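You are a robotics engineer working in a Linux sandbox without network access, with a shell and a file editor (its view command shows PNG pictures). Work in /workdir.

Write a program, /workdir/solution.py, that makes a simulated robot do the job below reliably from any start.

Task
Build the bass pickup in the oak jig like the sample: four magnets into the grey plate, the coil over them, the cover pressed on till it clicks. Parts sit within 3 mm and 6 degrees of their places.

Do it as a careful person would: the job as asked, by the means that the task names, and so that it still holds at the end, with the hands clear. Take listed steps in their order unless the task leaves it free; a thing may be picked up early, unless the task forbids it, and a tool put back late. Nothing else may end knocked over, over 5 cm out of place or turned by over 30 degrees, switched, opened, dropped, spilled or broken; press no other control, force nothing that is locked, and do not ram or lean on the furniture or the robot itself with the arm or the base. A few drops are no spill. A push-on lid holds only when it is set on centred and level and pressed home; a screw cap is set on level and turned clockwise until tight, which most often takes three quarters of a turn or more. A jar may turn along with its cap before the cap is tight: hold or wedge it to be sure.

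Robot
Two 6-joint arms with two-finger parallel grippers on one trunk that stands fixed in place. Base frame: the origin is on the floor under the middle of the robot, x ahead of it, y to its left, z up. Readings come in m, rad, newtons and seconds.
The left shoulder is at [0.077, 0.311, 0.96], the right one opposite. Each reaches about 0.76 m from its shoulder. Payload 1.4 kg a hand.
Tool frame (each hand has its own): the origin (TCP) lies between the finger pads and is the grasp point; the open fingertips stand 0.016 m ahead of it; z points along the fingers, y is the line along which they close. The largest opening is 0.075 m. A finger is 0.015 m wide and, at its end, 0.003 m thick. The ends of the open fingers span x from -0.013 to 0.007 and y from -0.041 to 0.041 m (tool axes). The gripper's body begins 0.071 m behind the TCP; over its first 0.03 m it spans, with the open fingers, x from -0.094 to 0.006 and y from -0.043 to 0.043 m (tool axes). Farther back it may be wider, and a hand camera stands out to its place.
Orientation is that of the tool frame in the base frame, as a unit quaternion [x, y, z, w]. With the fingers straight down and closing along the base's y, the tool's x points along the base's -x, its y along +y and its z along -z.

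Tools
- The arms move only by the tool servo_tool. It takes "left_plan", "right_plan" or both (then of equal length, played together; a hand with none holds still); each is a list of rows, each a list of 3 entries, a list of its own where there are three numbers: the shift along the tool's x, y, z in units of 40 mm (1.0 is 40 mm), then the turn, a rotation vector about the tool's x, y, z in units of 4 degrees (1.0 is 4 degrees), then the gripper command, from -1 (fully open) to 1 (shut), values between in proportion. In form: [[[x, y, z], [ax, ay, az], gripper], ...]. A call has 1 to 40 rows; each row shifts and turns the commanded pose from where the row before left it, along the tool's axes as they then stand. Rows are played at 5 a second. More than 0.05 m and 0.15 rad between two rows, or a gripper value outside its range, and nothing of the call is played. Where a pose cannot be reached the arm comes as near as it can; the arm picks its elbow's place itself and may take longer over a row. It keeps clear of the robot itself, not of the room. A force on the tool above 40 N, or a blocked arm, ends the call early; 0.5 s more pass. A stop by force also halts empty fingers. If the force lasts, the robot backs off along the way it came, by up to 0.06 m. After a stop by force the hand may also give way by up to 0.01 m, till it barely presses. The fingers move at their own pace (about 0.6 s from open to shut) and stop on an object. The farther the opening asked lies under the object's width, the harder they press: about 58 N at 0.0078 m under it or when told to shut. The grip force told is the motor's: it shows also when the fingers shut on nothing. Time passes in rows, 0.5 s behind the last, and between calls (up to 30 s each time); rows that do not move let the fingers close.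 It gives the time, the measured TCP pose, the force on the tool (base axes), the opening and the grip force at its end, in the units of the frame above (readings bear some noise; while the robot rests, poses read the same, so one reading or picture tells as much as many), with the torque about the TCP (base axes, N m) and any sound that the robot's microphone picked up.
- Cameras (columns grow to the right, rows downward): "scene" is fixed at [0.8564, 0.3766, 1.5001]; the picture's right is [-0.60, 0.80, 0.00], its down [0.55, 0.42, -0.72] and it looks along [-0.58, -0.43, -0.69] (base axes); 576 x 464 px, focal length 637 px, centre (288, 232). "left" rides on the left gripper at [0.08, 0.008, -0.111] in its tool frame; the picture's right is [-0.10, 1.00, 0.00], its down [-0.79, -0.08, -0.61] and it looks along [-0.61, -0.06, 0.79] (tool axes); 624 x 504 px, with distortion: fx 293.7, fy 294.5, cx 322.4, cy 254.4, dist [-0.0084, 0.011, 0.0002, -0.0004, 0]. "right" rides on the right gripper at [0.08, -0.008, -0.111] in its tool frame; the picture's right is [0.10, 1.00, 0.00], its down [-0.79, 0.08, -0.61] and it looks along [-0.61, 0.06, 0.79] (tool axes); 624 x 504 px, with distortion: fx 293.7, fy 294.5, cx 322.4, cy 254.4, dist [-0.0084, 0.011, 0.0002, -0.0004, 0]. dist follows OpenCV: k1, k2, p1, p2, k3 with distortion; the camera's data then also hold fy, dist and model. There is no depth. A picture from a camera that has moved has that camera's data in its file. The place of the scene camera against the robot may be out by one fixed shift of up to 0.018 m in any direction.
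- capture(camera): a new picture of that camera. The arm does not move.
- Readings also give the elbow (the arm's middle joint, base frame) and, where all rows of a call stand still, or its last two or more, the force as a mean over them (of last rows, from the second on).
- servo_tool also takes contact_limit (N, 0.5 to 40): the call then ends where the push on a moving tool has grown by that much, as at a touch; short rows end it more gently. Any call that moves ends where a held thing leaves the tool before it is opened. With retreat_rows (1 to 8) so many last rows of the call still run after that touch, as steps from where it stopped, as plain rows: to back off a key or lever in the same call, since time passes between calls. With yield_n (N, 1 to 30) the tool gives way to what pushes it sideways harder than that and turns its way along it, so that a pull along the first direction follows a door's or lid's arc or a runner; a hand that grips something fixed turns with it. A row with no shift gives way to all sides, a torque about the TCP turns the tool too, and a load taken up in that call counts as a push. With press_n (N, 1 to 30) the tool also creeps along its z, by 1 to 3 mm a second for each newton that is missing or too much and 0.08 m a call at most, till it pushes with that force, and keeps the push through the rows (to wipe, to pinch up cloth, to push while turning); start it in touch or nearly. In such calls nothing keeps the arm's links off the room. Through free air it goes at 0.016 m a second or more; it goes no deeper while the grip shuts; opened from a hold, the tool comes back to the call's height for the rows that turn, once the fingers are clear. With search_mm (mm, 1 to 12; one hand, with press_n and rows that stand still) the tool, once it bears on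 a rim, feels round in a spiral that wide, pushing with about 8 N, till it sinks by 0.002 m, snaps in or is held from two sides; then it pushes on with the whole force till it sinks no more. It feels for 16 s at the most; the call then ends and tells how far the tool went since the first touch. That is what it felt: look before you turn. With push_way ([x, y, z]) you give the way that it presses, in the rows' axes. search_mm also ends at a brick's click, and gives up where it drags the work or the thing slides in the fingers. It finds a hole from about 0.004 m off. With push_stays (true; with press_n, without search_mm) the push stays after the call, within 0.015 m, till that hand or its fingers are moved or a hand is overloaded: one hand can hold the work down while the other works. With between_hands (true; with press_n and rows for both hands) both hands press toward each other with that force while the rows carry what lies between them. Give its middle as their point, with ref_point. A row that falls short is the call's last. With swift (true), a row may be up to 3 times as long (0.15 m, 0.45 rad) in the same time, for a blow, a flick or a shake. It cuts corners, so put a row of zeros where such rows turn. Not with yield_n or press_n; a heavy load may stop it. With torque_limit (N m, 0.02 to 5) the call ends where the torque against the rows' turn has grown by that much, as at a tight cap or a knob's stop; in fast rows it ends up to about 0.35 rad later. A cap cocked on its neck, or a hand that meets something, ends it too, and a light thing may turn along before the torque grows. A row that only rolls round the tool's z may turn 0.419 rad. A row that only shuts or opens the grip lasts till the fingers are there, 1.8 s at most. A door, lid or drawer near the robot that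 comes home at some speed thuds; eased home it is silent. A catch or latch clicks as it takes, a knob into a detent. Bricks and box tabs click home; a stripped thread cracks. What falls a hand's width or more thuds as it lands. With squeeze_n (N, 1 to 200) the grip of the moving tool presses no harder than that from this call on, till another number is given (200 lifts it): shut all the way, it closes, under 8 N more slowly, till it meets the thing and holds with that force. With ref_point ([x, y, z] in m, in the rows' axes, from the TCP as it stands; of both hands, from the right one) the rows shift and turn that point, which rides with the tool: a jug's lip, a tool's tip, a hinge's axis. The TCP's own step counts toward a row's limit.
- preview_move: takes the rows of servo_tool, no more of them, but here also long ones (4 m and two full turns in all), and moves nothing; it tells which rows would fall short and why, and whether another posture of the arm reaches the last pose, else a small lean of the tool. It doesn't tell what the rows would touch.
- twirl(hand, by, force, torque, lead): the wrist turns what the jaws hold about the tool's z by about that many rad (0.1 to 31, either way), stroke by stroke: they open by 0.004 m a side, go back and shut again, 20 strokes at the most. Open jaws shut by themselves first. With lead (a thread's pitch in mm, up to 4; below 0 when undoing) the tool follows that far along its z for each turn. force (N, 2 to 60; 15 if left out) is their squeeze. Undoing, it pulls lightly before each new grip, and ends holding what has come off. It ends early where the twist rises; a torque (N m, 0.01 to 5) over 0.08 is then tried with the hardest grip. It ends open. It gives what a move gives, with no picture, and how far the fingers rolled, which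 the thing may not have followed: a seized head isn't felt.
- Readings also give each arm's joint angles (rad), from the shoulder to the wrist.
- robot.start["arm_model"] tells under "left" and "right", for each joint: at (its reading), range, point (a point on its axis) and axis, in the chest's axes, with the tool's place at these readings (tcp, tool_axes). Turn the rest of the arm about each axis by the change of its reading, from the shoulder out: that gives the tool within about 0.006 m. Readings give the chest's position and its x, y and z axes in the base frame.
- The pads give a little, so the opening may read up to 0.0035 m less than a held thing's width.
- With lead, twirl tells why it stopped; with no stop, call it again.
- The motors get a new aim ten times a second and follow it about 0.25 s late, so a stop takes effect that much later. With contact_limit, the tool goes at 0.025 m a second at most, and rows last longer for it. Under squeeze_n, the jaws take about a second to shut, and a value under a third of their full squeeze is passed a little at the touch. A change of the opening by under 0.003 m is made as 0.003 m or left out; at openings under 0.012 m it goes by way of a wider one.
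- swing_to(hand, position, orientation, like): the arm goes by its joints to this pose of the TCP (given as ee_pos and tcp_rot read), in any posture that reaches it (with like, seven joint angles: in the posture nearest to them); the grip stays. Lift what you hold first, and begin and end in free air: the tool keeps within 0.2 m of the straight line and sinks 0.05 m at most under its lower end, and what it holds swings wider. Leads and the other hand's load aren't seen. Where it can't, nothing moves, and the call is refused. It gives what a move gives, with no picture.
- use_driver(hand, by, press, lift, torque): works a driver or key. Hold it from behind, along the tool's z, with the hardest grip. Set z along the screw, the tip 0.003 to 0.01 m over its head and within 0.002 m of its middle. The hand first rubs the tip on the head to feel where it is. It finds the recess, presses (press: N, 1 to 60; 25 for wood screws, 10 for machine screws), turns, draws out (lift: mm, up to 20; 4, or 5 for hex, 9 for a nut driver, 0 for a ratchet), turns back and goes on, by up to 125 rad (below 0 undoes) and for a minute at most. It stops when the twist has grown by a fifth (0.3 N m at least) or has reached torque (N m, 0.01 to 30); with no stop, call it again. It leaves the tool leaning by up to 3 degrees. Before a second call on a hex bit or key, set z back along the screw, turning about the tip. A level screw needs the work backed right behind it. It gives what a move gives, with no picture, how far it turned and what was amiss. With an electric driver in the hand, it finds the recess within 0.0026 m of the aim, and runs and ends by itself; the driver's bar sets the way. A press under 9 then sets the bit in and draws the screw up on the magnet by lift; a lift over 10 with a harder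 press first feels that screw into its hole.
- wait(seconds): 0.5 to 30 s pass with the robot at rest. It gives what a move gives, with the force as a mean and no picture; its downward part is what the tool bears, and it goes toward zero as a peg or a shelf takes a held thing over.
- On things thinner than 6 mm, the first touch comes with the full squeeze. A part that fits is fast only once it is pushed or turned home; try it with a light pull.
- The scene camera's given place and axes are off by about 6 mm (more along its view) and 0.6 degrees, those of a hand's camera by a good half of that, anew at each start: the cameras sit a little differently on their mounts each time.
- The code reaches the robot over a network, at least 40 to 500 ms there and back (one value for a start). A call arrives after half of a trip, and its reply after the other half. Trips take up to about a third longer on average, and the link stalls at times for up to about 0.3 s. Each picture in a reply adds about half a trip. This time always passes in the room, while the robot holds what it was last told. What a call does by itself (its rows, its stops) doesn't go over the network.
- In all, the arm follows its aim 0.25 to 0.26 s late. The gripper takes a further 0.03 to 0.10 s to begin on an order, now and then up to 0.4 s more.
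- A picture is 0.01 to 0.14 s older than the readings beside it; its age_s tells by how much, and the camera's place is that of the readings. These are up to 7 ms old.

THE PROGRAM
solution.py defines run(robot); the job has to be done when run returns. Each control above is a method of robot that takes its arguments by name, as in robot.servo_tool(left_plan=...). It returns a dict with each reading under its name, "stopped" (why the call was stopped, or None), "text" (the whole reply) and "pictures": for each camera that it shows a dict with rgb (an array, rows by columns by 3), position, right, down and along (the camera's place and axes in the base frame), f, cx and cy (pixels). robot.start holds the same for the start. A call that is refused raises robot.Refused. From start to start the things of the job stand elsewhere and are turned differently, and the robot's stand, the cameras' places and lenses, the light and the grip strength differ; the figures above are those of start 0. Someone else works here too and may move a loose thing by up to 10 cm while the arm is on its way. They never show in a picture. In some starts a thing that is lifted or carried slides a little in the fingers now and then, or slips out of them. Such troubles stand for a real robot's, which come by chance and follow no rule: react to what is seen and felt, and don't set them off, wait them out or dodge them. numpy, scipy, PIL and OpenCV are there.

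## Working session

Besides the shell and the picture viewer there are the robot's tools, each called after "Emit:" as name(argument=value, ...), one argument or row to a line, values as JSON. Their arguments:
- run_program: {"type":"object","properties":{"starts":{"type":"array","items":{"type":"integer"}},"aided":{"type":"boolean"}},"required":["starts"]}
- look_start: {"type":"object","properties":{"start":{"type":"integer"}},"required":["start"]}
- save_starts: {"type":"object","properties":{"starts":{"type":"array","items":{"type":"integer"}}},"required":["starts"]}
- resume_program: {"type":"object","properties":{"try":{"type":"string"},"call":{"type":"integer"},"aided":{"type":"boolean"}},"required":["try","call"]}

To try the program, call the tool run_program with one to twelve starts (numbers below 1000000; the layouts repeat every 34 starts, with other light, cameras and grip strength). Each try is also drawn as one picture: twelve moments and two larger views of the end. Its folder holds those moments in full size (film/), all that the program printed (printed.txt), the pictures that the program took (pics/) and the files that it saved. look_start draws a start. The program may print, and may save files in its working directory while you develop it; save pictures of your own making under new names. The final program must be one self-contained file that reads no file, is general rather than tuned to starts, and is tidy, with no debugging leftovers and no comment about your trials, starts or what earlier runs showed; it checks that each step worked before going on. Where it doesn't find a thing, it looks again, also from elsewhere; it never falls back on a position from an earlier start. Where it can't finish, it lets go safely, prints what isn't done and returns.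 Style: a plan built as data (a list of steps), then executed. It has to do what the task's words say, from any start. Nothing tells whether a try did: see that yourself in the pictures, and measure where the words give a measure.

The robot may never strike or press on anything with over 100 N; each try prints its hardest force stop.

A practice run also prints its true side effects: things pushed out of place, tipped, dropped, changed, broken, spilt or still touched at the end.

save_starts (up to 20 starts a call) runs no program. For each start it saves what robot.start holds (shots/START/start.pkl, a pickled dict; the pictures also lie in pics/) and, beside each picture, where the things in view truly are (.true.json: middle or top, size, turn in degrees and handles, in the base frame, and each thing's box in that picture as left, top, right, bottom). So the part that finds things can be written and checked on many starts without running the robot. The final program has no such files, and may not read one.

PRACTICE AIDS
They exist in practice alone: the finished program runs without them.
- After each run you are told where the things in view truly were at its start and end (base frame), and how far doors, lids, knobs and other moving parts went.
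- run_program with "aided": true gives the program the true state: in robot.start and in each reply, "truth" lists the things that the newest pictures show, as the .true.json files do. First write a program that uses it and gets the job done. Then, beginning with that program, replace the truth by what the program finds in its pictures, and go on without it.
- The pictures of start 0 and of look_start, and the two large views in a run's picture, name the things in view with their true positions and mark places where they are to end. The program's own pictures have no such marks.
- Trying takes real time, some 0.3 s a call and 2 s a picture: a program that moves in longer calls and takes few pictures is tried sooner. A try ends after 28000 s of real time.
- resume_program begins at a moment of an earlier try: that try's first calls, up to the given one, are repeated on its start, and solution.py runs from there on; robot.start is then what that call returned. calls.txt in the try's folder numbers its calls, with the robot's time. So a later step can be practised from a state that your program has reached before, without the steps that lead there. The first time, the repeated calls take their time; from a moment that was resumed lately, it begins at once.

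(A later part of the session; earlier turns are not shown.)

```bash
cd /workdir; cut -c1-250 runs/014_start4/say.txt | grep -v '^       [mcs]' | head -120
```

```text
   #1 t=3.6 servo r 14  [0.2188, -0.4702, 0.9984] F [5.3, -2.1, 1.8] op 0.0198 0.1 
   #2 t=4.5 swing r 0  [0.2187, -0.47, 0.9987] F [3.6, -1.6, 1.0] op 0.0198 0.1 
   #3 t=8.9 servo l 18  [0.2171, 0.4711, 1.0018] F [3.0, 1.1, 1.6] op 0.0201 0.0 
   #4 t=9.9 swing l 0  [0.2183, 0.4716, 1.0015] F [2.5, 0.6, 1.1] op 0.0201 0.1 
   #5 t=13.6 servo r 15  [0.4179, -0.181, 1.008] F [-2.9, -2.1, -1.4] op 0.0198 0.1 
   #6 capture right
   #7 t=18.4 servo r 19  [0.4525, -0.0717, 1.0005] F [-6.2, 0.7, -1.9] op 0.0198 0.1 
   #8 capture right
       jig seen 1.00 found 0.95 ok dc 1.5 [ 3.2 36.6  0.1  0.1 -0.   2. ] [ 91.2 428.8 -54.7]
   #9 t=22.1 servo r 8  [0.4355, -0.0912, 0.9485] F [5.1, 0.0, 0.9] op 0.0198 0.1 
   #10 capture right
       jig seen 0.97 found 0.99 ok dc 3.2 [ 9.3 -0.4  2.5 -2.4 -0.3 -3.2] [ 90.5 429.1 -52.1]
   #11 t=27.9 servo r 24  [0.4256, -0.0528, 0.9255] F [-7.3, -5.4, -1.9] op 0.0198 0.1 
   #12 capture right
       jig seen 1.00 found 1.00 ok dc 2.0 [ 0.4 10.1 -2.7 -1.5  0.5  0.1] [ 90.1 425.9 -52.9]
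       jig seen 0.88 found 1.00 ok dc 1.9 [ 0.8 -3.6  2.1  0.3  1.2 -1.3] [ 89.8 425.9 -53.3]
   #13 t=33.5 servo r 21  [0.2192, -0.467, 0.9992] F [3.9, -2.4, 2.0] op 0.0198 0.0 
   #14 t=34.4 swing r 0  [0.2183, -0.4673, 0.9993] F [2.5, 0.0, 1.1] op 0.0198 0.0 
   #15 t=38.1 servo l 15  [0.4261, 0.1817, 1.0008] F [-6.7, 2.1, -2.8] op 0.0201 0.0 
   #16 capture left
       jig seen 1.00 found 1.00 ok dc 1.7 [ 10.7  45.6  29.3 -10.9   1.2   7.1] [ 89.3 427.7 -56. ]
   #17 t=42.7 servo l 18  [0.4503, 0.0489, 0.9922] F [-6.8, 3.5, -2.5] op 0.0201 0.0 
   #18 capture left
       jig seen 0.96 found 1.00 ok dc 1.6 [-3.4  1.6 -1.7  0.7 -1.5 -2.5] [ 89.1 428.8 -57.7]
   #19 t=45.4 servo l 8  [0.4376, -0.0119, 0.9425] F [1.2, 1.1, 2.0] op 0.0201 0.0 
   #20 capture left
       jig seen 0.98 found 1.00 ok dc 5.4 [-1.6 -8.3  1.4  2.5 -0.8 -1.6] [ 89.9 425.2 -52.6]
sample [(np.float64(0.66), array([  92.,  431., -203.])), (np.float64(0.51), array([  92.,  431., -221.])), (np.float64(0.5), array([  92.,  430., -184.])), (np.float64(0.24), array([  92.,  431., -240.]))]
coil [(np.float64(0.8), array([152., 448.,  83.])), (np.float64(0.38), array([156., 436.,  88.])), (np.float64(0.38), array([152., 461.,  77.])), (np.float64(0.11), array([152., 442.,  69.]))]
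cover [(np.float64(0.83), array([ 84., 332., -23.])), (np.float64(0.14), array([ 84., 329., -41.])), (np.float64(0.14), array([ 84., 334.,  -4.])), (0.0, array([ 84., 336.,  16.]))]
magnet [(np.float64(0.86), array([ -0., 487., -32.])), (np.float64(0.8), array([  -0.,  353., -126.])), (np.float64(0.8), array([ -0., 305.,  62.])), (np.float64(0.66), array([ -0., 525., -98.])), (np.float64(0.63), array([  -0.,  525., -136.])), (np
order [np.float64(0.676605539425642), np.float64(0.6915682612319834)]
direct [np.float64(0.96), np.float64(0.76), np.float64(0.67), np.float64(0.93)]
FIT magnet 0 left cost 0.67 -0.12 0.73 lean 29.999999999999996 yaws 49.99999380020125 69.62185328616968 tilt 0.0 0.0235 0.0235
   #21 t=64.7 servo l 10  [0.3116, 0.0639, 0.8525] F [3.9, -1.9, -1.8] op 0.0232 0.1 
   #22 capture left
       jig seen 0.88 found 1.00 ok dc 9.9 [ 8.5 -9.7 -2.8  0.9 -2.  -4.1] [ 89.8 427.2 -55.7]
   #23 t=66.2 servo l 2  [0.313, 0.0661, 0.8637] F [5.2, -1.5, -2.9] op 0.0232 0.1 
   #24 t=68.3 servo l 7  [0.3093, 0.0642, 0.8378] F [0.3, 0.2, 1.3] op 0.0232 0.2 
   #25 capture left
       jig seen 0.76 found 1.00 ok dc 3.4 [ 6.3 -3.4 -4.2  0.3  0.  -1.5] [ 89.9 426.9 -56.1]
  aim [-1.61  1.06 -2.81] 1.61 [  4.  18.  12. -13. -10.   6.]
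   #26 t=69.9 servo l 3  [0.3134, 0.0664, 0.8624] F [0.1, -1.5, -2.4] op 0.0232 0.0 
   #27 t=72.0 servo l 7  [0.3109, 0.0629, 0.8411] F [0.3, 1.1, 2.2] op 0.0232 0.0 
   #28 capture left
       jig seen 0.84 found 1.00 ok dc 3.6 [ 5.4 -2.  -1.   0.6 -0.4 -1.2] [ 90.  426.7 -56.1]
  aim [0.1  0.12 1.09] 0.12000000000000001 [ 5.69 13.04  4.08 -7.68 -8.45  3.85]
   #29 t=73.4 servo l 2  [0.3119, 0.0666, 0.8452] F [0.0, -0.6, -2.1] op 0.0232 0.1 
   #30 t=75.5 servo l 7  [0.3102, 0.063, 0.8246] F [0.6, 0.3, 2.2] op 0.0232 0.1 
   #31 capture left
       jig seen 0.61 found 1.00 ok dc 1.4 [ 0.5 -1.3 -1.1  0.3 -0.4  0.4] [ 90.1 426.5 -56. ]
  aim [-0.2   0.4   0.69] 0.4 [ 6.18 14.39  3.62 -7.61 -7.59  5.65]
   #32 t=77.9 servo l 5  [0.3089, 0.063, 0.823] F [0.1, 0.7, 0.7] op 0.0081 50.1 
  seat [-2.38 -1.82 -2.99 -0.19 -0.4  -0.69]
   #33 t=80.0 servo l 7  [0.309, 0.0627, 0.86] F [1.7, 1.0, -3.0] op 0.0081 50.2 
   #34 capture left
       jig seen 0.95 found 1.00 ok dc 14.2 [-1.9 -0.4  3.1  1.6 -1.4 -1. ] [ 90.1 426.4 -56.2]
  load 1.0 1.0 [ 0.   -0.    0.    1.13 -0.09 -0.11] 0.0081
   #35 t=83.3 servo l 11  [0.4315, -0.0854, 0.8758] F [-7.5, 4.6, 0.7] op 0.0081 50.3 
   #36 capture left
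       jig seen 0.36 found 1.00 ok dc 7.4 [-13.6  -6.2  -0.5   1.4  -0.6  -1.7] [ 89.9 426.9 -56.3]
  load 1.0 0.94 [ 0.    0.01  0.    0.05 -0.03 -0.25] 0.0081
   #37 t=84.8 servo l 2  [0.4319, -0.0831, 0.8801] F [-1.8, -0.1, -2.3] op 0.0081 50.5 
   #38 t=86.8 servo l 7  [0.4314, -0.0855, 0.8559] F [0.5, 0.1, 2.4] op 0.0081 50.2 
   #39 capture left
       jig seen 0.36 found 1.00 ok dc 4.2 [-14.6  -3.2   1.7   0.5  -0.8  -0.2] [ 89.8 427.4 -55.9]
  load 1.0 1.0 [ 0.    0.    0.    0.05  0.   -0.22] 0.0081
  aim [0.68 0.26 1.16] 0.68 [ 6.78 15.02  3.38 -8.85 10.    5.07]
   #40 t=88.5 servo l 3  [0.4323, -0.0831, 0.8777] F [-2.9, 0.5, -3.2] op 0.0081 50.0 
   #41 t=90.5 servo l 7  [0.4311, -0.0864, 0.8543] F [0.1, 0.7, 1.5] op 0.0081 49.4 
   #42 capture left
       jig seen 0.35 found 1.00 ok dc 2.1 [-10.6  -3.2   0.7  -0.5   0.2  -0.6] [ 89.8 427.6 -55.6]
  load 1.0 1.0 [ 0.    0.    0.    0.04 -0.01 -0.24] 0.0081
  aim [-0.09 -0.95 -0.42] 0.95 [ 5.11 25.   -7.17  0.63  0.34  1.95]
   #43 t=92.2 servo l 3  [0.4306, -0.0825, 0.8755] F [-1.9, 1.2, -3.2] op 0.0081 50.1 
   #44 t=94.3 servo l 7  [0.4303, -0.0857, 0.8557] F [-0.4, 1.3, 1.9] op 0.0081 49.8 
   #45 capture left
       jig seen 0.35 found 0.99 ok dc 2.3 [-14.    0.    1.   -0.4  -0.4   0.2] [ 89.9 427.4 -55.2]
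  load 1.0 1.0 [ 0.    0.    0.    0.   -0.01 -0.24] 0.0081
  aim [-1.16 -0.6   0.73] 1.16 [ 4.24 19.39  2.19 -5.89  1.24  3.19]
   #46 t=96.0 servo l 3  [0.4312, -0.0826, 0.8765] F [-2.6, 0.3, -3.8] op 0.0081 50.3 
   #47 t=98.1 servo l 7  [0.4314, -0.086, 0.8554] F [0.2, -0.4, 1.6] op 0.0081 50.0 
   #48 capture left
       jig seen 0.36 found 1.00 ok dc 5.1 [-10.6  -4.5   3.1   0.8  -0.1  -0.9] [ 89.8 427.6 -55.2]
  load 1.0 1.0 [ 0.   -0.    0.    0.    0.   -0.19] 0.0081
  aim [-0.05 -1.15  0.5 ] 1.15 [ 3.02 19.75  3.33 -8.95  2.36  2.65]
   #49 t=99.8 servo l 3  [0.4321, -0.0823, 0.8709] F [1.7, -3.1, -2.2] op 0.0081 49.5 
   #50 t=102.8 servo l 12  [0.431, -0.0856, 0.8436] F [1.8, 0.2, 3.2] op 0.0081 50.0 
   #51 capture left
       jig seen 0.36 found 0.99 ok dc 1.6 [-6.5  8.4  1.7  0.5 -0.6  0.3] [ 89.8 427.8 -55. ]
  load 1.0 1.0 [ 0.01 -0.01  0.   -0.01 -0.01 -0.17] 0.0081
  over seat -2.4627485186452525 [-0.26 -0.22 -2.46]
   #52 t=104.1 swing l 0  [0.4313, -0.0855, 0.8441] F [-0.1, 0.3, 0.0] op 0.0081 49.8 
   #53 t=105.8 servo l 4  [0.4316, -0.0852, 0.844] F [0.5, -0.3, -0.1] op 0.0239 0.2 
   #54 t=107.9 servo l 7  [0.4316, -0.0842, 0.8727] F [-0.4, 0.3, -2.1] op 0.0239 0.1 
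   #55 capture left
       jig seen 0.48 found 0.97 ok dc 4.0 [-3.8  6.5 -1.4 -0.5  0.6  0.1] [ 89.8 427.8 -55.2]
  fitted 0 True [-28.94   0.42  16.  ] -0.02272600490070208
direct [np.float64(0.99), np.float64(0.81), np.float64(0.93)]
FIT magnet 1 right cost 0.81 -0.12 0.68 lean 5.000000000000001 yaws 90.00005303572907 99.83431125109958 tilt 0.0 0.0235 0.0235
   #56 t=116.2 servo l 25  [0.2229, 0.4695, 1.0017] F [4.0, 1.8, 2.9] op 0.0239 0.1 
   #57 t=117.1 swing l 0  [0.2205, 0.4689, 1.0018] F [5.4, 1.9, 1.9] op 0.0239 0.0 
   #58 t=122.7 servo r 24  [0.3634, -0.1129, 0.8538] F [-3.3, -4.1, 0.1] op 0.0239 0.0 
   #59 capture right
       jig seen 0.42 found 0.98 ok dc 9.5 [-7.1  6.2 -5.  -1.9 -1.9 -0.7] [ 89.5 425.6 -55.7]
   #60 t=124.1 servo r 2  [0.3635, -0.1175, 0.8626] F [2.0, 1.4, -2.1] op 0.0239 0.0 
   #61 t=126.2 servo r 7  [0.3584, -0.1145, 0.8374] F [0.3, -0.5, 2.2] op 0.0239 0.0 
   #62 capture right
       jig seen 0.34 found 0.99 ok dc 3.0 [-8.   2.6 -3.  -1.1  0.2 -0.6] [ 89.6 425.9 -55.2]
  aim [-1.42 -2.13 -2.75] 2.13 [  4.  18.  12. -13. -10.   6.]
   #63 t=127.8 servo r 3  [0.3626, -0.1162, 0.8639] F [1.3, 1.9, -3.5] op 0.0239 0.0 
   #64 t=129.9 servo r 7  [0.3601, -0.1121, 0.8413] F [0.6, -0.7, 2.7] op 0.0239 0.0 
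   #65 capture right
       jig seen 0.38 found 1.00 ok dc 13.9 [-5.9  1.  -4.8 -2.4 -0.1 -0.2] [ 89.5 425.4 -55.4]
  aim [0.23 0.42 1.04] 0.42000000000000004 [  5.7   15.15   2.7   -7.28 -11.84   1.8 ]
   #66 t=131.5 servo r 2  [0.3615, -0.1161, 0.8466] F [0.2, 1.0, -2.2] op 0.0239 0.1 
   #67 t=133.6 servo r 7  [0.3595, -0.1115, 0.8234] F [1.6, -1.5, 2.6] op 0.0239 0.2 
   #68 capture right
       jig seen 0.31 found 1.00 ok dc 7.3 [-6.8  3.1 -5.1 -1.2  0.2 -1. ] [ 89.5 425.4 -55.3]
  aim [-0.32  0.63 -0.11] 0.63 [  4.9   15.11   4.36  -9.09 -12.95   1.96]
```

```bash
cd /workdir && ls && wc -l src/*.py devtail.py && cat mk.sh devtail.py && cat src/a_geom.py
```

```text
__pycache__
cal1.pkl
cal1.py
cal2.pkl
cal2.py
cal3.py
cal4.py
devlib.py
devtail.py
exp2.py
exp3.py
exp4.py
exp5.py
fing.pkl
fing1.py
kin.py
mk.sh
pics
replay.py
runs
sheet.py
shots
shots.py
solution.py
src
start0
t1.py
t2.py
t3.py
t4.py
t5.py
truth.py
view
vis0.py
x1.py
x2.py
  146 src/a_geom.py
  233 src/b_vision.py
  137 src/c_world.py
  147 src/d_arm.py
  131 src/e_bench.py
  420 src/f_job.py
   35 devtail.py
 1249 total
cd /workdir; cat src/[a-g]_*.py "$@" devtail.py > solution.py; python3 -m py_compile solution.py

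# ======== DEV ONLY
import pickle, traceback
np.set_printoptions(precision=2, suppress=True, linewidth=220)
def say(*a):
    with open('say.txt', 'a') as f: print(*a, file=f)
class Tap:
    def __init__(s, robot): s._r = robot; s.start = robot.start; s.Refused = robot.Refused; s.log = []
    def __getattr__(s, name):
        def call(**kw):
            try: r = getattr(s._r, name)(**kw)
            except s.Refused as e:
                s.log.append((name, kw, 'Refused: %s' % e)); say('   REFUSED', name, e); raise
            s.log.append((name, kw, r))
            if name != 'capture':
                h = kw.get('hand') or ('left' if 'left_plan' in kw else 'right')
                extra = [k + ': ' + str(v) for k, v in r.items() if k not in ('text', 'truth', 'pictures', 'stopped', 'time') and not k.startswith(('left_', 'right_', 'chest')) and 'allow a turn' not in k]
                say('   #%d t=%.1f %s %s' % (len(s.log), r.get('time', -1), name[:5], h[0]), len(kw.get(h + '_plan', [])), {k: (np.round(v, 2).tolist()) for k, v in kw.items() if k not in ('left_plan', 'right_plan', 'hand', 'position', 'orientation', 'like')} or '',
                    r.get(h + '_ee_pos'), 'F', r.get(h + '_force'), 'op', r.get(h + '_opening'), r.get(h + '_gripper_force'), r.get('stopped') or '', *extra)
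            else: say('   #%d capture %s' % (len(s.log), kw['camera']))
            return r
        return call
_accept = World.accept
def accept(self, view, thing, sighting, *a):
    c = self.cost; pre = as_six(inverse(sighting.pose) @ inverse(view.camera) @ thing.pose) * 1000
    ok = _accept(self, view, thing, sighting, *a)
    say('      ', thing.shape.name, 'seen %.2f found %.2f' % (sighting.seen, sighting.found), 'ok' if ok else 'REJECTED', 'dc %.1f' % (self.cost - c), pre.round(1), (thing.place * [57.3, 1000, 1000]).round(1))
    return ok
World.accept = accept
_run = run
def run(robot):
    tap = Tap(robot)
    try: _run(tap)
    except Exception: say(traceback.format_exc()); print(traceback.format_exc()[-600:])
    finally: pickle.dump((robot.start, tap.log), open('log.pkl', 'wb'))
"""Builds the bass pickup in its jig: four magnets into the plate, the coil over them, the cover on top.

The arms read their own pose only roughly, so every picture of a hand camera is used twice: to place
the parts and to refine a model of that arm's errors.  Lengths are in metres, angles in radians, poses
are 4 x 4 matrices, and small motions are (turn, shift) six-vectors.
"""
import itertools
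from dataclasses import dataclass, replace

import cv2
import numpy as np
from scipy.spatial.transform import Rotation

MM = 0.001
DEG = np.pi / 180
HANDS = ("right", "left")
TABLE = 0.800               # height of the bench top
PLATE = TABLE + 21 * MM     # height of the grey plate's face
PITCH = 19 * MM             # from hole to hole
HOLES = (np.arange(4) - 1.5) * PITCH
HOLE_DEPTH = 5 * MM
WIDE = 75 * MM              # largest opening of the fingers


class Trouble(Exception):
    """A step did not work out."""


# ---------------------------------------------------------------- geometry

def pose(shift=(0, 0, 0), turn=(0, 0, 0)):
    shift, turn = np.broadcast_arrays(np.asarray(shift, float), np.asarray(turn, float))
    out = np.zeros(shift.shape[:-1] + (4, 4))
    out[..., :3, :3] = Rotation.from_rotvec(turn.reshape(-1, 3).copy()).as_matrix().reshape(turn.shape + (3,))
    out[..., :3, 3] = shift
    out[..., 3, 3] = 1
    return out


def motion(six):
    return pose(six[..., 3:], six[..., :3])


def as_six(frame):
    turn = Rotation.from_matrix(frame[..., :3, :3].reshape(-1, 3, 3)).as_rotvec()
    return np.concatenate([turn.reshape(frame.shape[:-2] + (3,)), frame[..., :3, 3]], -1)


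def inverse(frame):
    return np.linalg.inv(frame)


def apply(frame, points):
    return points @ np.swapaxes(frame[..., :3, :3], -1, -2) + frame[..., None, :3, 3]


def skew(vector):
    return np.cross(np.eye(3), vector[..., None, :])


def adjoint(frame):
    """Carries a small motion from the axes of a frame into those of its parent."""
    out = np.zeros(frame.shape[:-2] + (6, 6))
    out[..., :3, :3] = out[..., 3:, 3:] = frame[..., :3, :3]
    out[..., 3:, :3] = skew(frame[..., :3, 3]) @ frame[..., :3, :3]
    return out


def level(place, yaw=0.0):
    return pose(place, np.multiply.outer(yaw, (0, 0, 1)))


def raised(frame, height):
    return pose(np.multiply.outer(height, (0, 0, 1))) @ frame


def yaw_of(frame):
    return np.arctan2(frame[..., 1, 0], frame[..., 0, 0])


def pointing_down(lean=0.0, tilt=0.0):
    """Tool axes over a level thing: leaning about the closing line (camera on top), tilted across it."""
    return (pose(turn=np.multiply.outer(tilt, (1, 0, 0))) @ np.diag([-1.0, 1, -1, 1])
            @ pose(turn=np.multiply.outer(lean, (0, 1, 0))))


def between(start, end, share):
    return start @ motion(np.multiply.outer(share, as_six(inverse(start) @ end)))


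class Chain:
    """The nominal kinematics of one arm."""

    USED = [0, 1, 3, 4, 5, 6]

    def __init__(self, model, origin):
        self.zero = np.array(model["at"])[self.USED]
        self.low, self.high = np.array(model["range"])[self.USED].T
        axes = np.array(model["axis"])[self.USED]
        axes /= np.linalg.norm(axes, axis=1, keepdims=True)
        self.points = np.array(model["point"])[self.USED] + origin
        self.screws = np.c_[axes, np.cross(self.points, axes)]
        self.spins = np.zeros((6, 4, 4))
        self.spins[:, :3, :3], self.spins[:, :3, 3] = skew(axes), self.screws[:, 3:]
        self.tool = pose(np.array(model["tcp"]) + origin,
                         Rotation.from_matrix(np.array(model["tool_axes"]).T).as_rotvec())

    def links(self, joints):
        """How each link has moved from where the model gives it."""
        angle = (joints - self.zero)[..., None, None]
        own = np.eye(4) + np.sin(angle) * self.spins + (1 - np.cos(angle)) * (self.spins @ self.spins)
        return np.stack(list(itertools.accumulate(np.moveaxis(own, -3, 0), np.matmul)), -3)

    def forward(self, joints):
        return self.links(joints)[..., -1, :, :] @ self.tool

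    def jacobian(self, joints):
        """The tool's pose, and its motion in its own axes for a turn of each joint."""
        links = self.links(joints)
        tool = links[..., -1, :, :] @ self.tool
        columns = adjoint(inverse(tool)[..., None, :, :] @ links) @ self.screws[..., None]
        return tool, np.swapaxes(columns[..., 0], -1, -2)

    def solve(self, target, joints=None):
        """Joint angles for a pose, elbow up; NaN where it is out of reach."""
        if joints is None:
            wrist = apply(target, np.array([[-0.043, 0, -0.13]]))[..., 0, :2] - self.points[0, :2]
            bearing = np.arctan2(wrist[..., 1], wrist[..., 0])
            roll = (bearing - np.arctan2(-target[..., 0, 1], target[..., 1, 1]) + np.pi) % (2 * np.pi) - np.pi
            joints = np.stack(np.broadcast_arrays(bearing, 0.8, 1.5, 0.9, np.pi / 2, roll), -1)
        for _ in range(25):
            tool, slope = self.jacobian(joints)
            miss = as_six(inverse(tool) @ target)
            if np.abs(miss).max() < 1e-6:
                break
            back = np.swapaxes(slope, -1, -2)
            step = np.linalg.solve(back @ slope + 1e-6 * np.eye(6), back @ miss[..., None])[..., 0]
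            joints = joints + step / np.maximum(1, np.abs(step).max(-1, keepdims=True) / 0.4)
        return np.where(np.abs(miss).max(-1, keepdims=True) < 1e-4, joints, np.nan)

    def room(self, joints):
        """How far the worst joint is from its end; a nearly straight elbow counts as an end."""
        low = np.maximum(self.low, [-9, -9, 0.62, -9, 0.5, -9])
        high = np.minimum(self.high, [9, 9, 9, 9, 2.64, 9])
        return np.nan_to_num(np.minimum(joints - low, high - joints).min(-1), nan=-1.0)
```

```bash
cd /workdir && cat src/b_vision.py src/c_world.py
```

```text
# ---------------------------------------------------------------- shapes and pictures

GREY, BLUE, WARM = range(3)


@dataclass
class Edge:
    """A line of points where a colour channel steps; sign is that of the step along the normals."""
    points: np.ndarray
    normals: np.ndarray
    channel: int
    sign: int
    slant: tuple = (-99, 99)    # it shows to rays that cross it outward by so much for each unit that they fall


def rounded(length, width, radius, z=0.0, x=0.0, step=3 * MM):
    """Points and outward normals round a level rectangle with round corners."""
    points, normals = [], []
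    half = np.array([length, width]) / 2 - radius
    for quarter, corner in enumerate(half * [[1, 1], [-1, 1], [-1, -1], [1, -1]]):
        count = max(4, int(2 * radius / step)) if radius > 3.5 * MM else 0
        for angle in (quarter + (np.arange(count) + 0.5) / max(count, 1)) * np.pi / 2:
            normals.append([np.cos(angle), np.sin(angle)])
            points.append(corner)
        normal = np.array([-np.sin(quarter * np.pi / 2), np.cos(quarter * np.pi / 2)])
        side = 2 * half[quarter % 2]
        count = int(side / step)
        for run in (np.arange(count) + 0.5) / max(count, 1) * side:
            normals.append(normal)
            points.append(corner + run * np.array([-normal[1], normal[0]]))
    normals = np.pad(normals, ((0, 0), (0, 1)))
    return np.pad(points, ((0, 0), (0, 1))) + radius * normals + [x, 0, z], normals


def circles(diameter, places):
    rings = [rounded(diameter, diameter, diameter / 2, x=x) for x in places]
    return np.vstack([ring[0] for ring in rings]), np.vstack([ring[1] for ring in rings])


class Shape:
    """A kind of thing.  Its frame lies in the middle of its top, x along its length, z up."""

    def __init__(self, name, size, corner, edges):
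        self.name, self.size, self.corner = name, np.array(size), corner
        self.round = size[0] == size[1]
        counts = [len(edge.points) for edge in edges]
        self.points = np.vstack([edge.points for edge in edges])
        self.normals = np.vstack([edge.normals for edge in edges])
        self.channel, self.sign, self.line = np.repeat(
            [(edge.channel, edge.sign, i) for i, edge in enumerate(edges)], counts, axis=0).T
        self.slant = np.repeat([edge.slant for edge in edges], counts, axis=0).T
        self.shell = np.vstack([rounded(size[0], size[1], corner, z)[0] for z in (0, -size[2])])


JIG = Shape("jig", (130 * MM, 56 * MM, 21 * MM), 3 * MM, [
    Edge(*circles(10.2 * MM, HOLES), GREY, 1),
    Edge(*rounded(96 * MM, 34 * MM, 3 * MM), BLUE, -1),
    Edge(*rounded(130 * MM, 56 * MM, 3 * MM, -7.3 * MM, step=4 * MM), WARM, -1, (0, 0.9)),
    Edge(*rounded(130 * MM, 56 * MM, 3 * MM, -20.5 * MM, step=4 * MM), WARM, -1, (-99, 0))])
SAMPLE = Shape("sample", (98 * MM, 38 * MM, 29 * MM), 3 * MM, [
    Edge(*circles(9.0 * MM, HOLES), GREY, -1)])
MAGNET = Shape("magnet", (9.5 * MM, 9.5 * MM, 21 * MM), 4.75 * MM, [
    Edge(*circles(9.0 * MM, [0]), GREY, -1)])
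COIL = Shape("coil", (85 * MM, 25 * MM, 12 * MM), 10 * MM, [
    Edge(*rounded(85 * MM, 25 * MM, 10 * MM), BLUE, -1),
    Edge(*rounded(68 * MM, 11 * MM, 4 * MM), BLUE, 1)])
COVER = Shape("cover", (92 * MM, 31 * MM, 15.5 * MM), 4 * MM, [
    Edge(*circles(10.4 * MM, HOLES), GREY, 1)])

# Corners of one finger in the tool frame with the hand shut, and the lines that its camera sees of it.
FINGER = np.array([[6.15, 2.65, 15.86], [6.41, 7.43, -11.91], [6.85, 26.95, -59.9],
                   [4.81, 0.22, 16.39], [-8.83, -0.31, 11.37], [-44.02, 1.76, -28.8]]) * MM
FINGER_LINES = ((0, 1, 8), (1, 2, 16), (3, 0, 2), (4, 3, 3), (5, 4, 16))
FINGER_ROOT = np.array([[7, 0, -66], [7, 38, -66], [-60, 0, -60], [-60, 30, -60]]) * MM
PALM_ROW = 365              # below this row a hand camera sees only its own gripper


def fingers(opening):
    """The outline of both fingers as the camera on that hand sees it."""
    points, normals = [], []
    for side, (a, b, count) in itertools.product((1, -1), FINGER_LINES):
        start, end = (FINGER[[a, b]] + [0, opening / 2, 0]) * [1, side, 1]
        share = np.linspace(0.12, 0.88, count) if count > 2 else np.array([0.4, 0.6])
        normal = side * np.cross(end - start, start - [0.08, 0, -0.111])
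        points.append(start + np.outer(share, end - start))
        normals.append(np.tile(normal / np.linalg.norm(normal), (count, 1)))
    return Shape("fingers", (WIDE, WIDE / 2, WIDE), 0, [Edge(np.vstack(points), np.vstack(normals), BLUE, 1)])


@dataclass
class Sighting:
    """A shape fitted in a picture.  Moving it by a small motion m misfits by slope @ m + misfit."""
    pose: np.ndarray        # in the camera's frame
    slope: np.ndarray
    misfit: np.ndarray
    seen: float             # share of the outline that was in view
    found: float            # share of that which showed where it should


class Picture:
    """One camera picture with its lens.  All points are given in the camera's frame."""

    def __init__(self, data):
        self.rgb = data["rgb"]
        red, green, blue = cv2.split(self.rgb.astype(np.float32))
        self.channels = ((red + green + blue) / 3, blue, red - blue)
        self.focal = np.array([data["f"], data.get("fy", data["f"])])
        self.centre = np.array([data["cx"], data["cy"]])
        self.bend = np.array(data.get("dist", np.zeros(5)))
        axes = np.array([data["right"], data["down"], data["along"]]).T
        self.told = pose(data["position"], Rotation.from_matrix(axes).as_rotvec())
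        self.blocked = np.zeros(self.rgb.shape[:2], np.uint8)

    def project(self, points):
        depth = np.maximum(points[..., 2], 0.01)
        x, y = points[..., 0] / depth, points[..., 1] / depth
        k1, k2, p1, p2, k3 = self.bend
        r2 = np.minimum(x * x + y * y, 4)
        gain = 1 + r2 * (k1 + r2 * (k2 + r2 * k3))
        return np.stack([x * gain + 2 * p1 * x * y + p2 * (r2 + 2 * x * x),
                         y * gain + 2 * p2 * x * y + p1 * (r2 + 2 * y * y)], -1) * self.focal + self.centre

    @staticmethod
    def sample(image, pixels, outside=0, blend=cv2.INTER_LINEAR):
        flat = pixels.reshape(-1, pixels.shape[-2], 2).astype(np.float32)
        return cv2.remap(image, flat, None, blend, borderValue=outside).reshape(pixels.shape[:-1] + image.shape[2:])

    def hidden(self, solids, margin=2):
        """A mask of what is blocked anyway and of what these convex solids cover."""
        mask = np.zeros_like(self.blocked)
        for solid in solids:
            cv2.fillConvexPoly(mask, cv2.convexHull(np.round(self.project(solid)).astype(np.int32)), 1)
        mask[:2] = mask[-2:] = mask[:, :2] = mask[:, -2:] = 1
        return self.blocked | cv2.dilate(mask, cv2.getStructuringElement(cv2.MORPH_ELLIPSE, (2 * margin + 1,) * 2))

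    def outline(self, shape, frame, mask):
        """Pixels and pixel normals of a shape's edge points, which of them face the camera and which are in view."""
        points = apply(frame, shape.points)
        normals = shape.normals @ frame[:3, :3].T
        along = np.cross(points if shape.name == "fingers" else frame[:3, 2], normals)
        pixels = self.project(points)
        run = self.project(points + 1e-4 * along) - pixels
        across = run[:, ::-1] * [1, -1] / np.maximum(np.linalg.norm(run, axis=1, keepdims=True), 1e-12)
        across *= np.sign(np.sum((self.project(points + 1e-4 * normals) - pixels) * across, 1, keepdims=True))
        slant = np.sum(points * normals, 1) / np.maximum(np.abs(points @ frame[:3, 2]), 0.01)
        facing = (slant > shape.slant[0]) & (slant < shape.slant[1])
        return pixels, across, facing, facing & (self.sample(mask, pixels, 1, cv2.INTER_NEAREST) == 0)

    def steps(self, shape, pixels, across, reach, either):
        """How far along each normal the expected step lies, and its height."""
        run = np.arange(-reach - 1.5, reach + 1.51, 0.5)
        strip = (pixels[:, None] + run[:, None] * across[:, None]
                 + np.multiply.outer([-1, 0, 1], across[:, None, ::-1] * [1, -1]))
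        profile = np.zeros(strip.shape[1:3])
        for channel in set(shape.channel):
            own = shape.channel == channel
            profile[own] = self.sample(self.channels[channel], strip[:, own], 0, cv2.INTER_CUBIC).mean(0)
        rise = (profile[:, 4:] + profile[:, 3:-1] - profile[:, 1:-3] - profile[:, :-4]) / 3 * shape.sign[:, None]
        rise = np.abs(rise) if either else rise
        peak = (rise[:, 1:-1] >= rise[:, :-2]) & (rise[:, 1:-1] >= rise[:, 2:])
        best = (rise[:, 1:-1] * peak * np.exp(-0.5 * (run[3:-3] / reach) ** 2)).argmax(1)
        rows = np.arange(len(best))
        before, top, after = (rise[rows, best + i] for i in range(3))
        offset = run[best + 3] + 0.5 * np.clip(0.5 * (before - after) / np.minimum(before - 2 * top + after, -1e-6), -1, 1)
        return offset, top * peak[rows, best]

    def fit(self, shape, frame, doubt, mask, reach=4.0, faint=4.0, either=False):
        """Fits a shape's outline, starting from a pose that is good to about `doubt` (a six-vector)."""
        lines = np.eye(shape.line.max() + 1)[shape.line]
        nudges = motion(1e-5 * np.eye(6))
        start, widths = frame, np.zeros(lines.shape[1])
        for span in np.geomspace(reach, 1.5, 4):
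            pixels, across, facing, visible = self.outline(shape, frame, mask)
            offset, height = self.steps(shape, pixels, across, np.ceil(span), either)
            used = visible & (height > faint)
            if used.sum() < 6:
                return Sighting(start, np.zeros((6, 6)), np.zeros(6), visible.sum() / facing.sum(), 0.0)
            moved = self.project(apply(frame @ nudges, shape.points))
            slope = np.c_[np.sum((moved - pixels) * across, -1).T / 1e-5, lines][used]
            firm = 1 / np.r_[doubt, np.full(len(widths), 0.4)]
            strayed = np.r_[as_six(inverse(start) @ frame), 0 * widths]
            change = np.r_[np.zeros(6), widths]
            for scale in span * np.array([1, 0.5, 0.3, 0.2, 0.2]):
                weight = 1 / np.hypot(1, (slope @ change - offset[used]) / scale) / max(0.45, span / 3)
                change = np.linalg.lstsq(np.vstack([slope * weight[:, None], np.diag(firm)]),
                                         np.r_[offset[used] * weight, -strayed * firm], rcond=None)[0]
            frame, widths = frame @ motion(change[:6]), change[6:]
        misfit = slope @ change - offset[used]
        system = np.vstack([np.c_[slope[:, 6:], slope[:, :6], misfit] * weight[:, None],
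                            np.c_[np.diag(firm[6:]), np.zeros((len(widths), 6)), widths * firm[6:]]])
        reduced = np.linalg.qr(system, mode="r")[len(widths):len(widths) + 6, len(widths):]
        return Sighting(frame, reduced[:, :6], reduced[:, 6], visible.sum() / facing.sum(),
                        np.sum(np.abs(misfit) < 0.6) / visible.sum())

    def search(self, shape, frame, half, yaws, mask, scales=(1.0,), cell=1.25 * MM):
        """Slides a shape's top outline over the plane of `frame`; gives (score, pose, scale), best first."""
        pad = int(0.6 * shape.size[0] / cell) + 3
        xs, ys = (np.arange(-n, n + 1) * cell for n in np.round(np.array(half) / cell).astype(int) + pad)
        pixels = self.project(apply(frame, np.stack(np.broadcast_arrays(xs, ys[:, None], 0.0), -1)))
        free = 1 - self.sample(mask, pixels, 1, cv2.INTER_NEAREST).astype(np.float32)
        if not free.any():
            return []
        slopes = {}
        for channel in set(shape.channel) - {WARM}:
            flat = cv2.GaussianBlur(np.log(self.sample(self.channels[channel], pixels) + 20), (0, 0), 0.8)
            dx, dy = cv2.Sobel(flat, -1, 1, 0) / 8, cv2.Sobel(flat, -1, 0, 1) / 8
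            size = np.hypot(dx, dy)
            for way in range(16):
                cosine = (dx * np.cos(way * np.pi / 8) + dy * np.sin(way * np.pi / 8)) / (size + 1e-6)
                slopes[channel, way] = (cosine ** 3 * size / (size + 0.025) * free).astype(np.float32)
        top = np.flatnonzero(shape.points[:, 2] == 0)
        best = np.zeros((len(ys) - 2 * pad, len(xs) - 2 * pad), np.float32)
        choice = np.zeros(best.shape, int)
        options = list(itertools.product(yaws, scales))
        for index, (yaw, scale) in enumerate(options):
            turn = level((0, 0, 0), yaw)
            cells = np.round(apply(turn, shape.points[top])[:, :2] * scale / cell).astype(int) + pad
            normals = apply(turn, shape.normals[top]) * shape.sign[top, None]
            ways = np.round(np.arctan2(normals[:, 1], normals[:, 0]) * 8 / np.pi).astype(int) % 16
            total, count = np.zeros_like(best), np.zeros_like(best)
            for (column, row), way, channel in zip(cells, ways, shape.channel[top]):
                window = np.s_[row:row + best.shape[0], column:column + best.shape[1]]
                total += slopes[channel, way][window]
                count += free[window]
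            total /= np.maximum(count, 0.7 * len(top))
            choice[total > best] = index
            best = np.maximum(best, total)
        peaks = np.argwhere((best > 0.25) & (best == cv2.dilate(best, np.ones((9, 9)))))
        found = [(best[row, column], frame @ level((xs[column + pad], ys[row + pad], 0), options[choice[row, column]][0]),
                  options[choice[row, column]][1]) for row, column in peaks]
        return sorted(found, key=lambda entry: -entry[0])


# ---------------------------------------------------------------- what is known of the arms and the parts

class Calibration:
    """How the true pose of one hand follows from its joint readings."""

    # Joint zeros, sag of the three lifting joints, play in the joints, the arm's foot, the tool's seat.
    ZERO, SAG, PLAY, FOOT, SEAT = np.s_[0:6], np.s_[6:9], np.s_[9:15], np.s_[15:21], np.s_[21:27]
    USUAL = np.r_[np.zeros(6), -0.015, -0.06, -0.08, np.array([2.8, 1.1, 0, 0, 1.6, 0]) * 1e-3, np.zeros(12)]
    DOUBT = np.r_[[0.04] * 6, 0.02, 0.035, 0.05, [0.001] * 6, [0.004] * 3, [2 * MM] * 3, [0.005] * 3, [1.5 * MM] * 3]

    def __init__(self, chain, mount):
        self.chain = chain
        self.mount = mount      # the camera in the tool frame
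        self.errors = self.USUAL.copy()

    def levers(self, joints):
        """How much the wrist rises for a turn of each lifting joint."""
        tool, slope = self.chain.jacobian(joints)
        moves = adjoint(pose((0.043, 0, 0.13))) @ slope
        return (tool[..., None, 2, :3] @ moves[..., 3:, 1:4])[..., 0, :]

    def bent(self, joints, pull):
        change = self.errors[self.ZERO] + self.errors[self.PLAY] * pull + 0 * joints
        change[..., 1:4] += self.errors[self.SAG] * self.levers(joints)
        return change

    def foot(self):
        origin = pose(self.chain.points[0])
        return origin @ motion(self.errors[self.FOOT]) @ inverse(origin)

    def tool(self, joints, pull=0.0):
        return self.foot() @ self.chain.forward(joints + self.bent(joints, pull)) @ motion(self.errors[self.SEAT])

    def slope(self, joints, pull):
        """The tool's motion in its own axes for a change of each error."""
        tool, turns = self.chain.jacobian(joints + self.bent(joints, pull))
        return np.concatenate([turns, turns[..., 1:4] * self.levers(joints)[..., None, :], turns * pull[..., None, :],
                               adjoint(inverse(tool) @ pose(self.chain.points[0])), np.eye(6) + 0 * turns], -1)

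    def joints(self, tool, near=None, pull=0.0):
        """The readings at which the tool truly has this pose; NaN where it is out of reach."""
        true = self.chain.solve(inverse(self.foot()) @ tool @ inverse(motion(self.errors[self.SEAT])), near)
        known = np.nan_to_num(true)
        return true - self.bent(known - self.bent(known, pull), pull)


class Thing:
    """Something that rests level on the bench."""

    def __init__(self, shape, frame):
        self.shape = shape
        self.place = np.array([yaw_of(frame), frame[0, 3], frame[1, 3]])
        self.top = frame[2, 3]

    @property
    def pose(self):
        return level((*self.place[1:], self.top), self.place[0])


class View:
    """A picture of a hand camera, the readings at that time, and the things measured in it."""

    def __init__(self, picture, calibration, joints, pull, loose=1.0):
        self.picture, self.calibration, self.joints, self.pull = picture, calibration, joints, pull
        self.stray = np.zeros(6)    # what the calibration does not explain of this one pose
        self.doubt = loose * np.array([0.0015] * 3 + [0.4 * MM] * 3)
        self.sightings = {}

    @property
    def tool(self):
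        return self.calibration.tool(self.joints, self.pull) @ motion(self.stray)

    @property
    def camera(self):
        return self.tool @ self.calibration.mount


class World:
    """Adjusts the calibrations and the places of the things to all views at once."""

    def __init__(self):
        self.views = []
        self.cost = 0.0

    def adjust(self, rounds=3):
        views = [view for view in self.views if view.sightings]
        arms = list(dict.fromkeys(view.calibration for view in views))
        things = list(dict.fromkeys(thing for view in views for thing in view.sightings))
        blocks = ([(arm, arm.errors, arm.USUAL, arm.DOUBT) for arm in arms]
                  + [(thing, thing.place, thing.place.copy(), [0.01 if thing.shape.round else 1, 1, 1]) for thing in things]
                  + [(view, view.stray, 0, view.doubt) for view in views])
        ends = np.cumsum([0] + [len(block[1]) for block in blocks])
        span = {block[0]: np.arange(a, b) for block, a, b in zip(blocks, ends, ends[1:])}
        firm = 1 / np.concatenate([block[3] for block in blocks] or [[]])
        for _ in range(rounds if views else 0):
            strayed = np.concatenate([values - usual for _, values, usual, _ in blocks]) * firm
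            matrix, pressure, cost = np.diag(firm ** 2), strayed * firm, strayed @ strayed
            for arm in arms:
                own = [view for view in views if view.calibration is arm]
                joints, pull, stray = (np.array(part) for part in zip(*((v.joints, v.pull, v.stray) for v in own)))
                tools, slopes = arm.tool(joints, pull) @ motion(stray), arm.slope(joints, pull)
                index, seen, sights = zip(*((i, *entry) for i, v in enumerate(own) for entry in v.sightings.items()))
                places = np.array([(*thing.place, thing.top) for thing in seen])
                in_tool = inverse(tools[list(index)]) @ level(places[:, 1:], places[:, 0])
                misses = as_six(inverse(arm.mount @ np.array([sight.pose for sight in sights])) @ in_tool)
                for i, thing, sight, miss, by_tool, frame in zip(index, seen, sights, misses, -adjoint(inverse(in_tool)),
                                                                 level((0, 0, 0), -places[:, 0])):
                    rows = sight.slope @ np.c_[by_tool @ slopes[i], adjoint(frame)[:, 2:5], by_tool]
                    misfit = sight.slope @ miss + sight.misfit
                    columns = np.r_[span[arm], span[thing], span[own[i]]]
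                    matrix[np.ix_(columns, columns)] += rows.T @ rows
                    pressure[columns] += rows.T @ misfit
                    cost += misfit @ misfit
            step = -np.linalg.solve(matrix, pressure)
            self.cost = cost + step @ pressure
            for owner, values, _, _ in blocks:
                values += step[span[owner]]
            if np.abs(step).max() < 0.002:
                break

    def accept(self, view, thing, sighting, limit=40.0):
        """Takes a sighting in, unless it contradicts the others."""
        if view not in self.views:
            self.views.append(view)
        before, place = self.cost, thing.place.copy()
        vague = sighting.slope * [0.02, 0.006, 0.002, 0.1 * MM, 0.1 * MM, 0.5 * MM]     # the shapes are not exact
        soften = np.linalg.inv(np.linalg.cholesky(np.eye(6) + vague @ vague.T))
        view.sightings[thing] = replace(sighting, slope=soften @ sighting.slope, misfit=soften @ sighting.misfit)
        self.adjust(5)
        if self.cost < before + limit:
            return True
        del view.sightings[thing]
        view.stray[:], thing.place[:], self.cost = 0, place, before
        self.adjust(5)
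        return False
```

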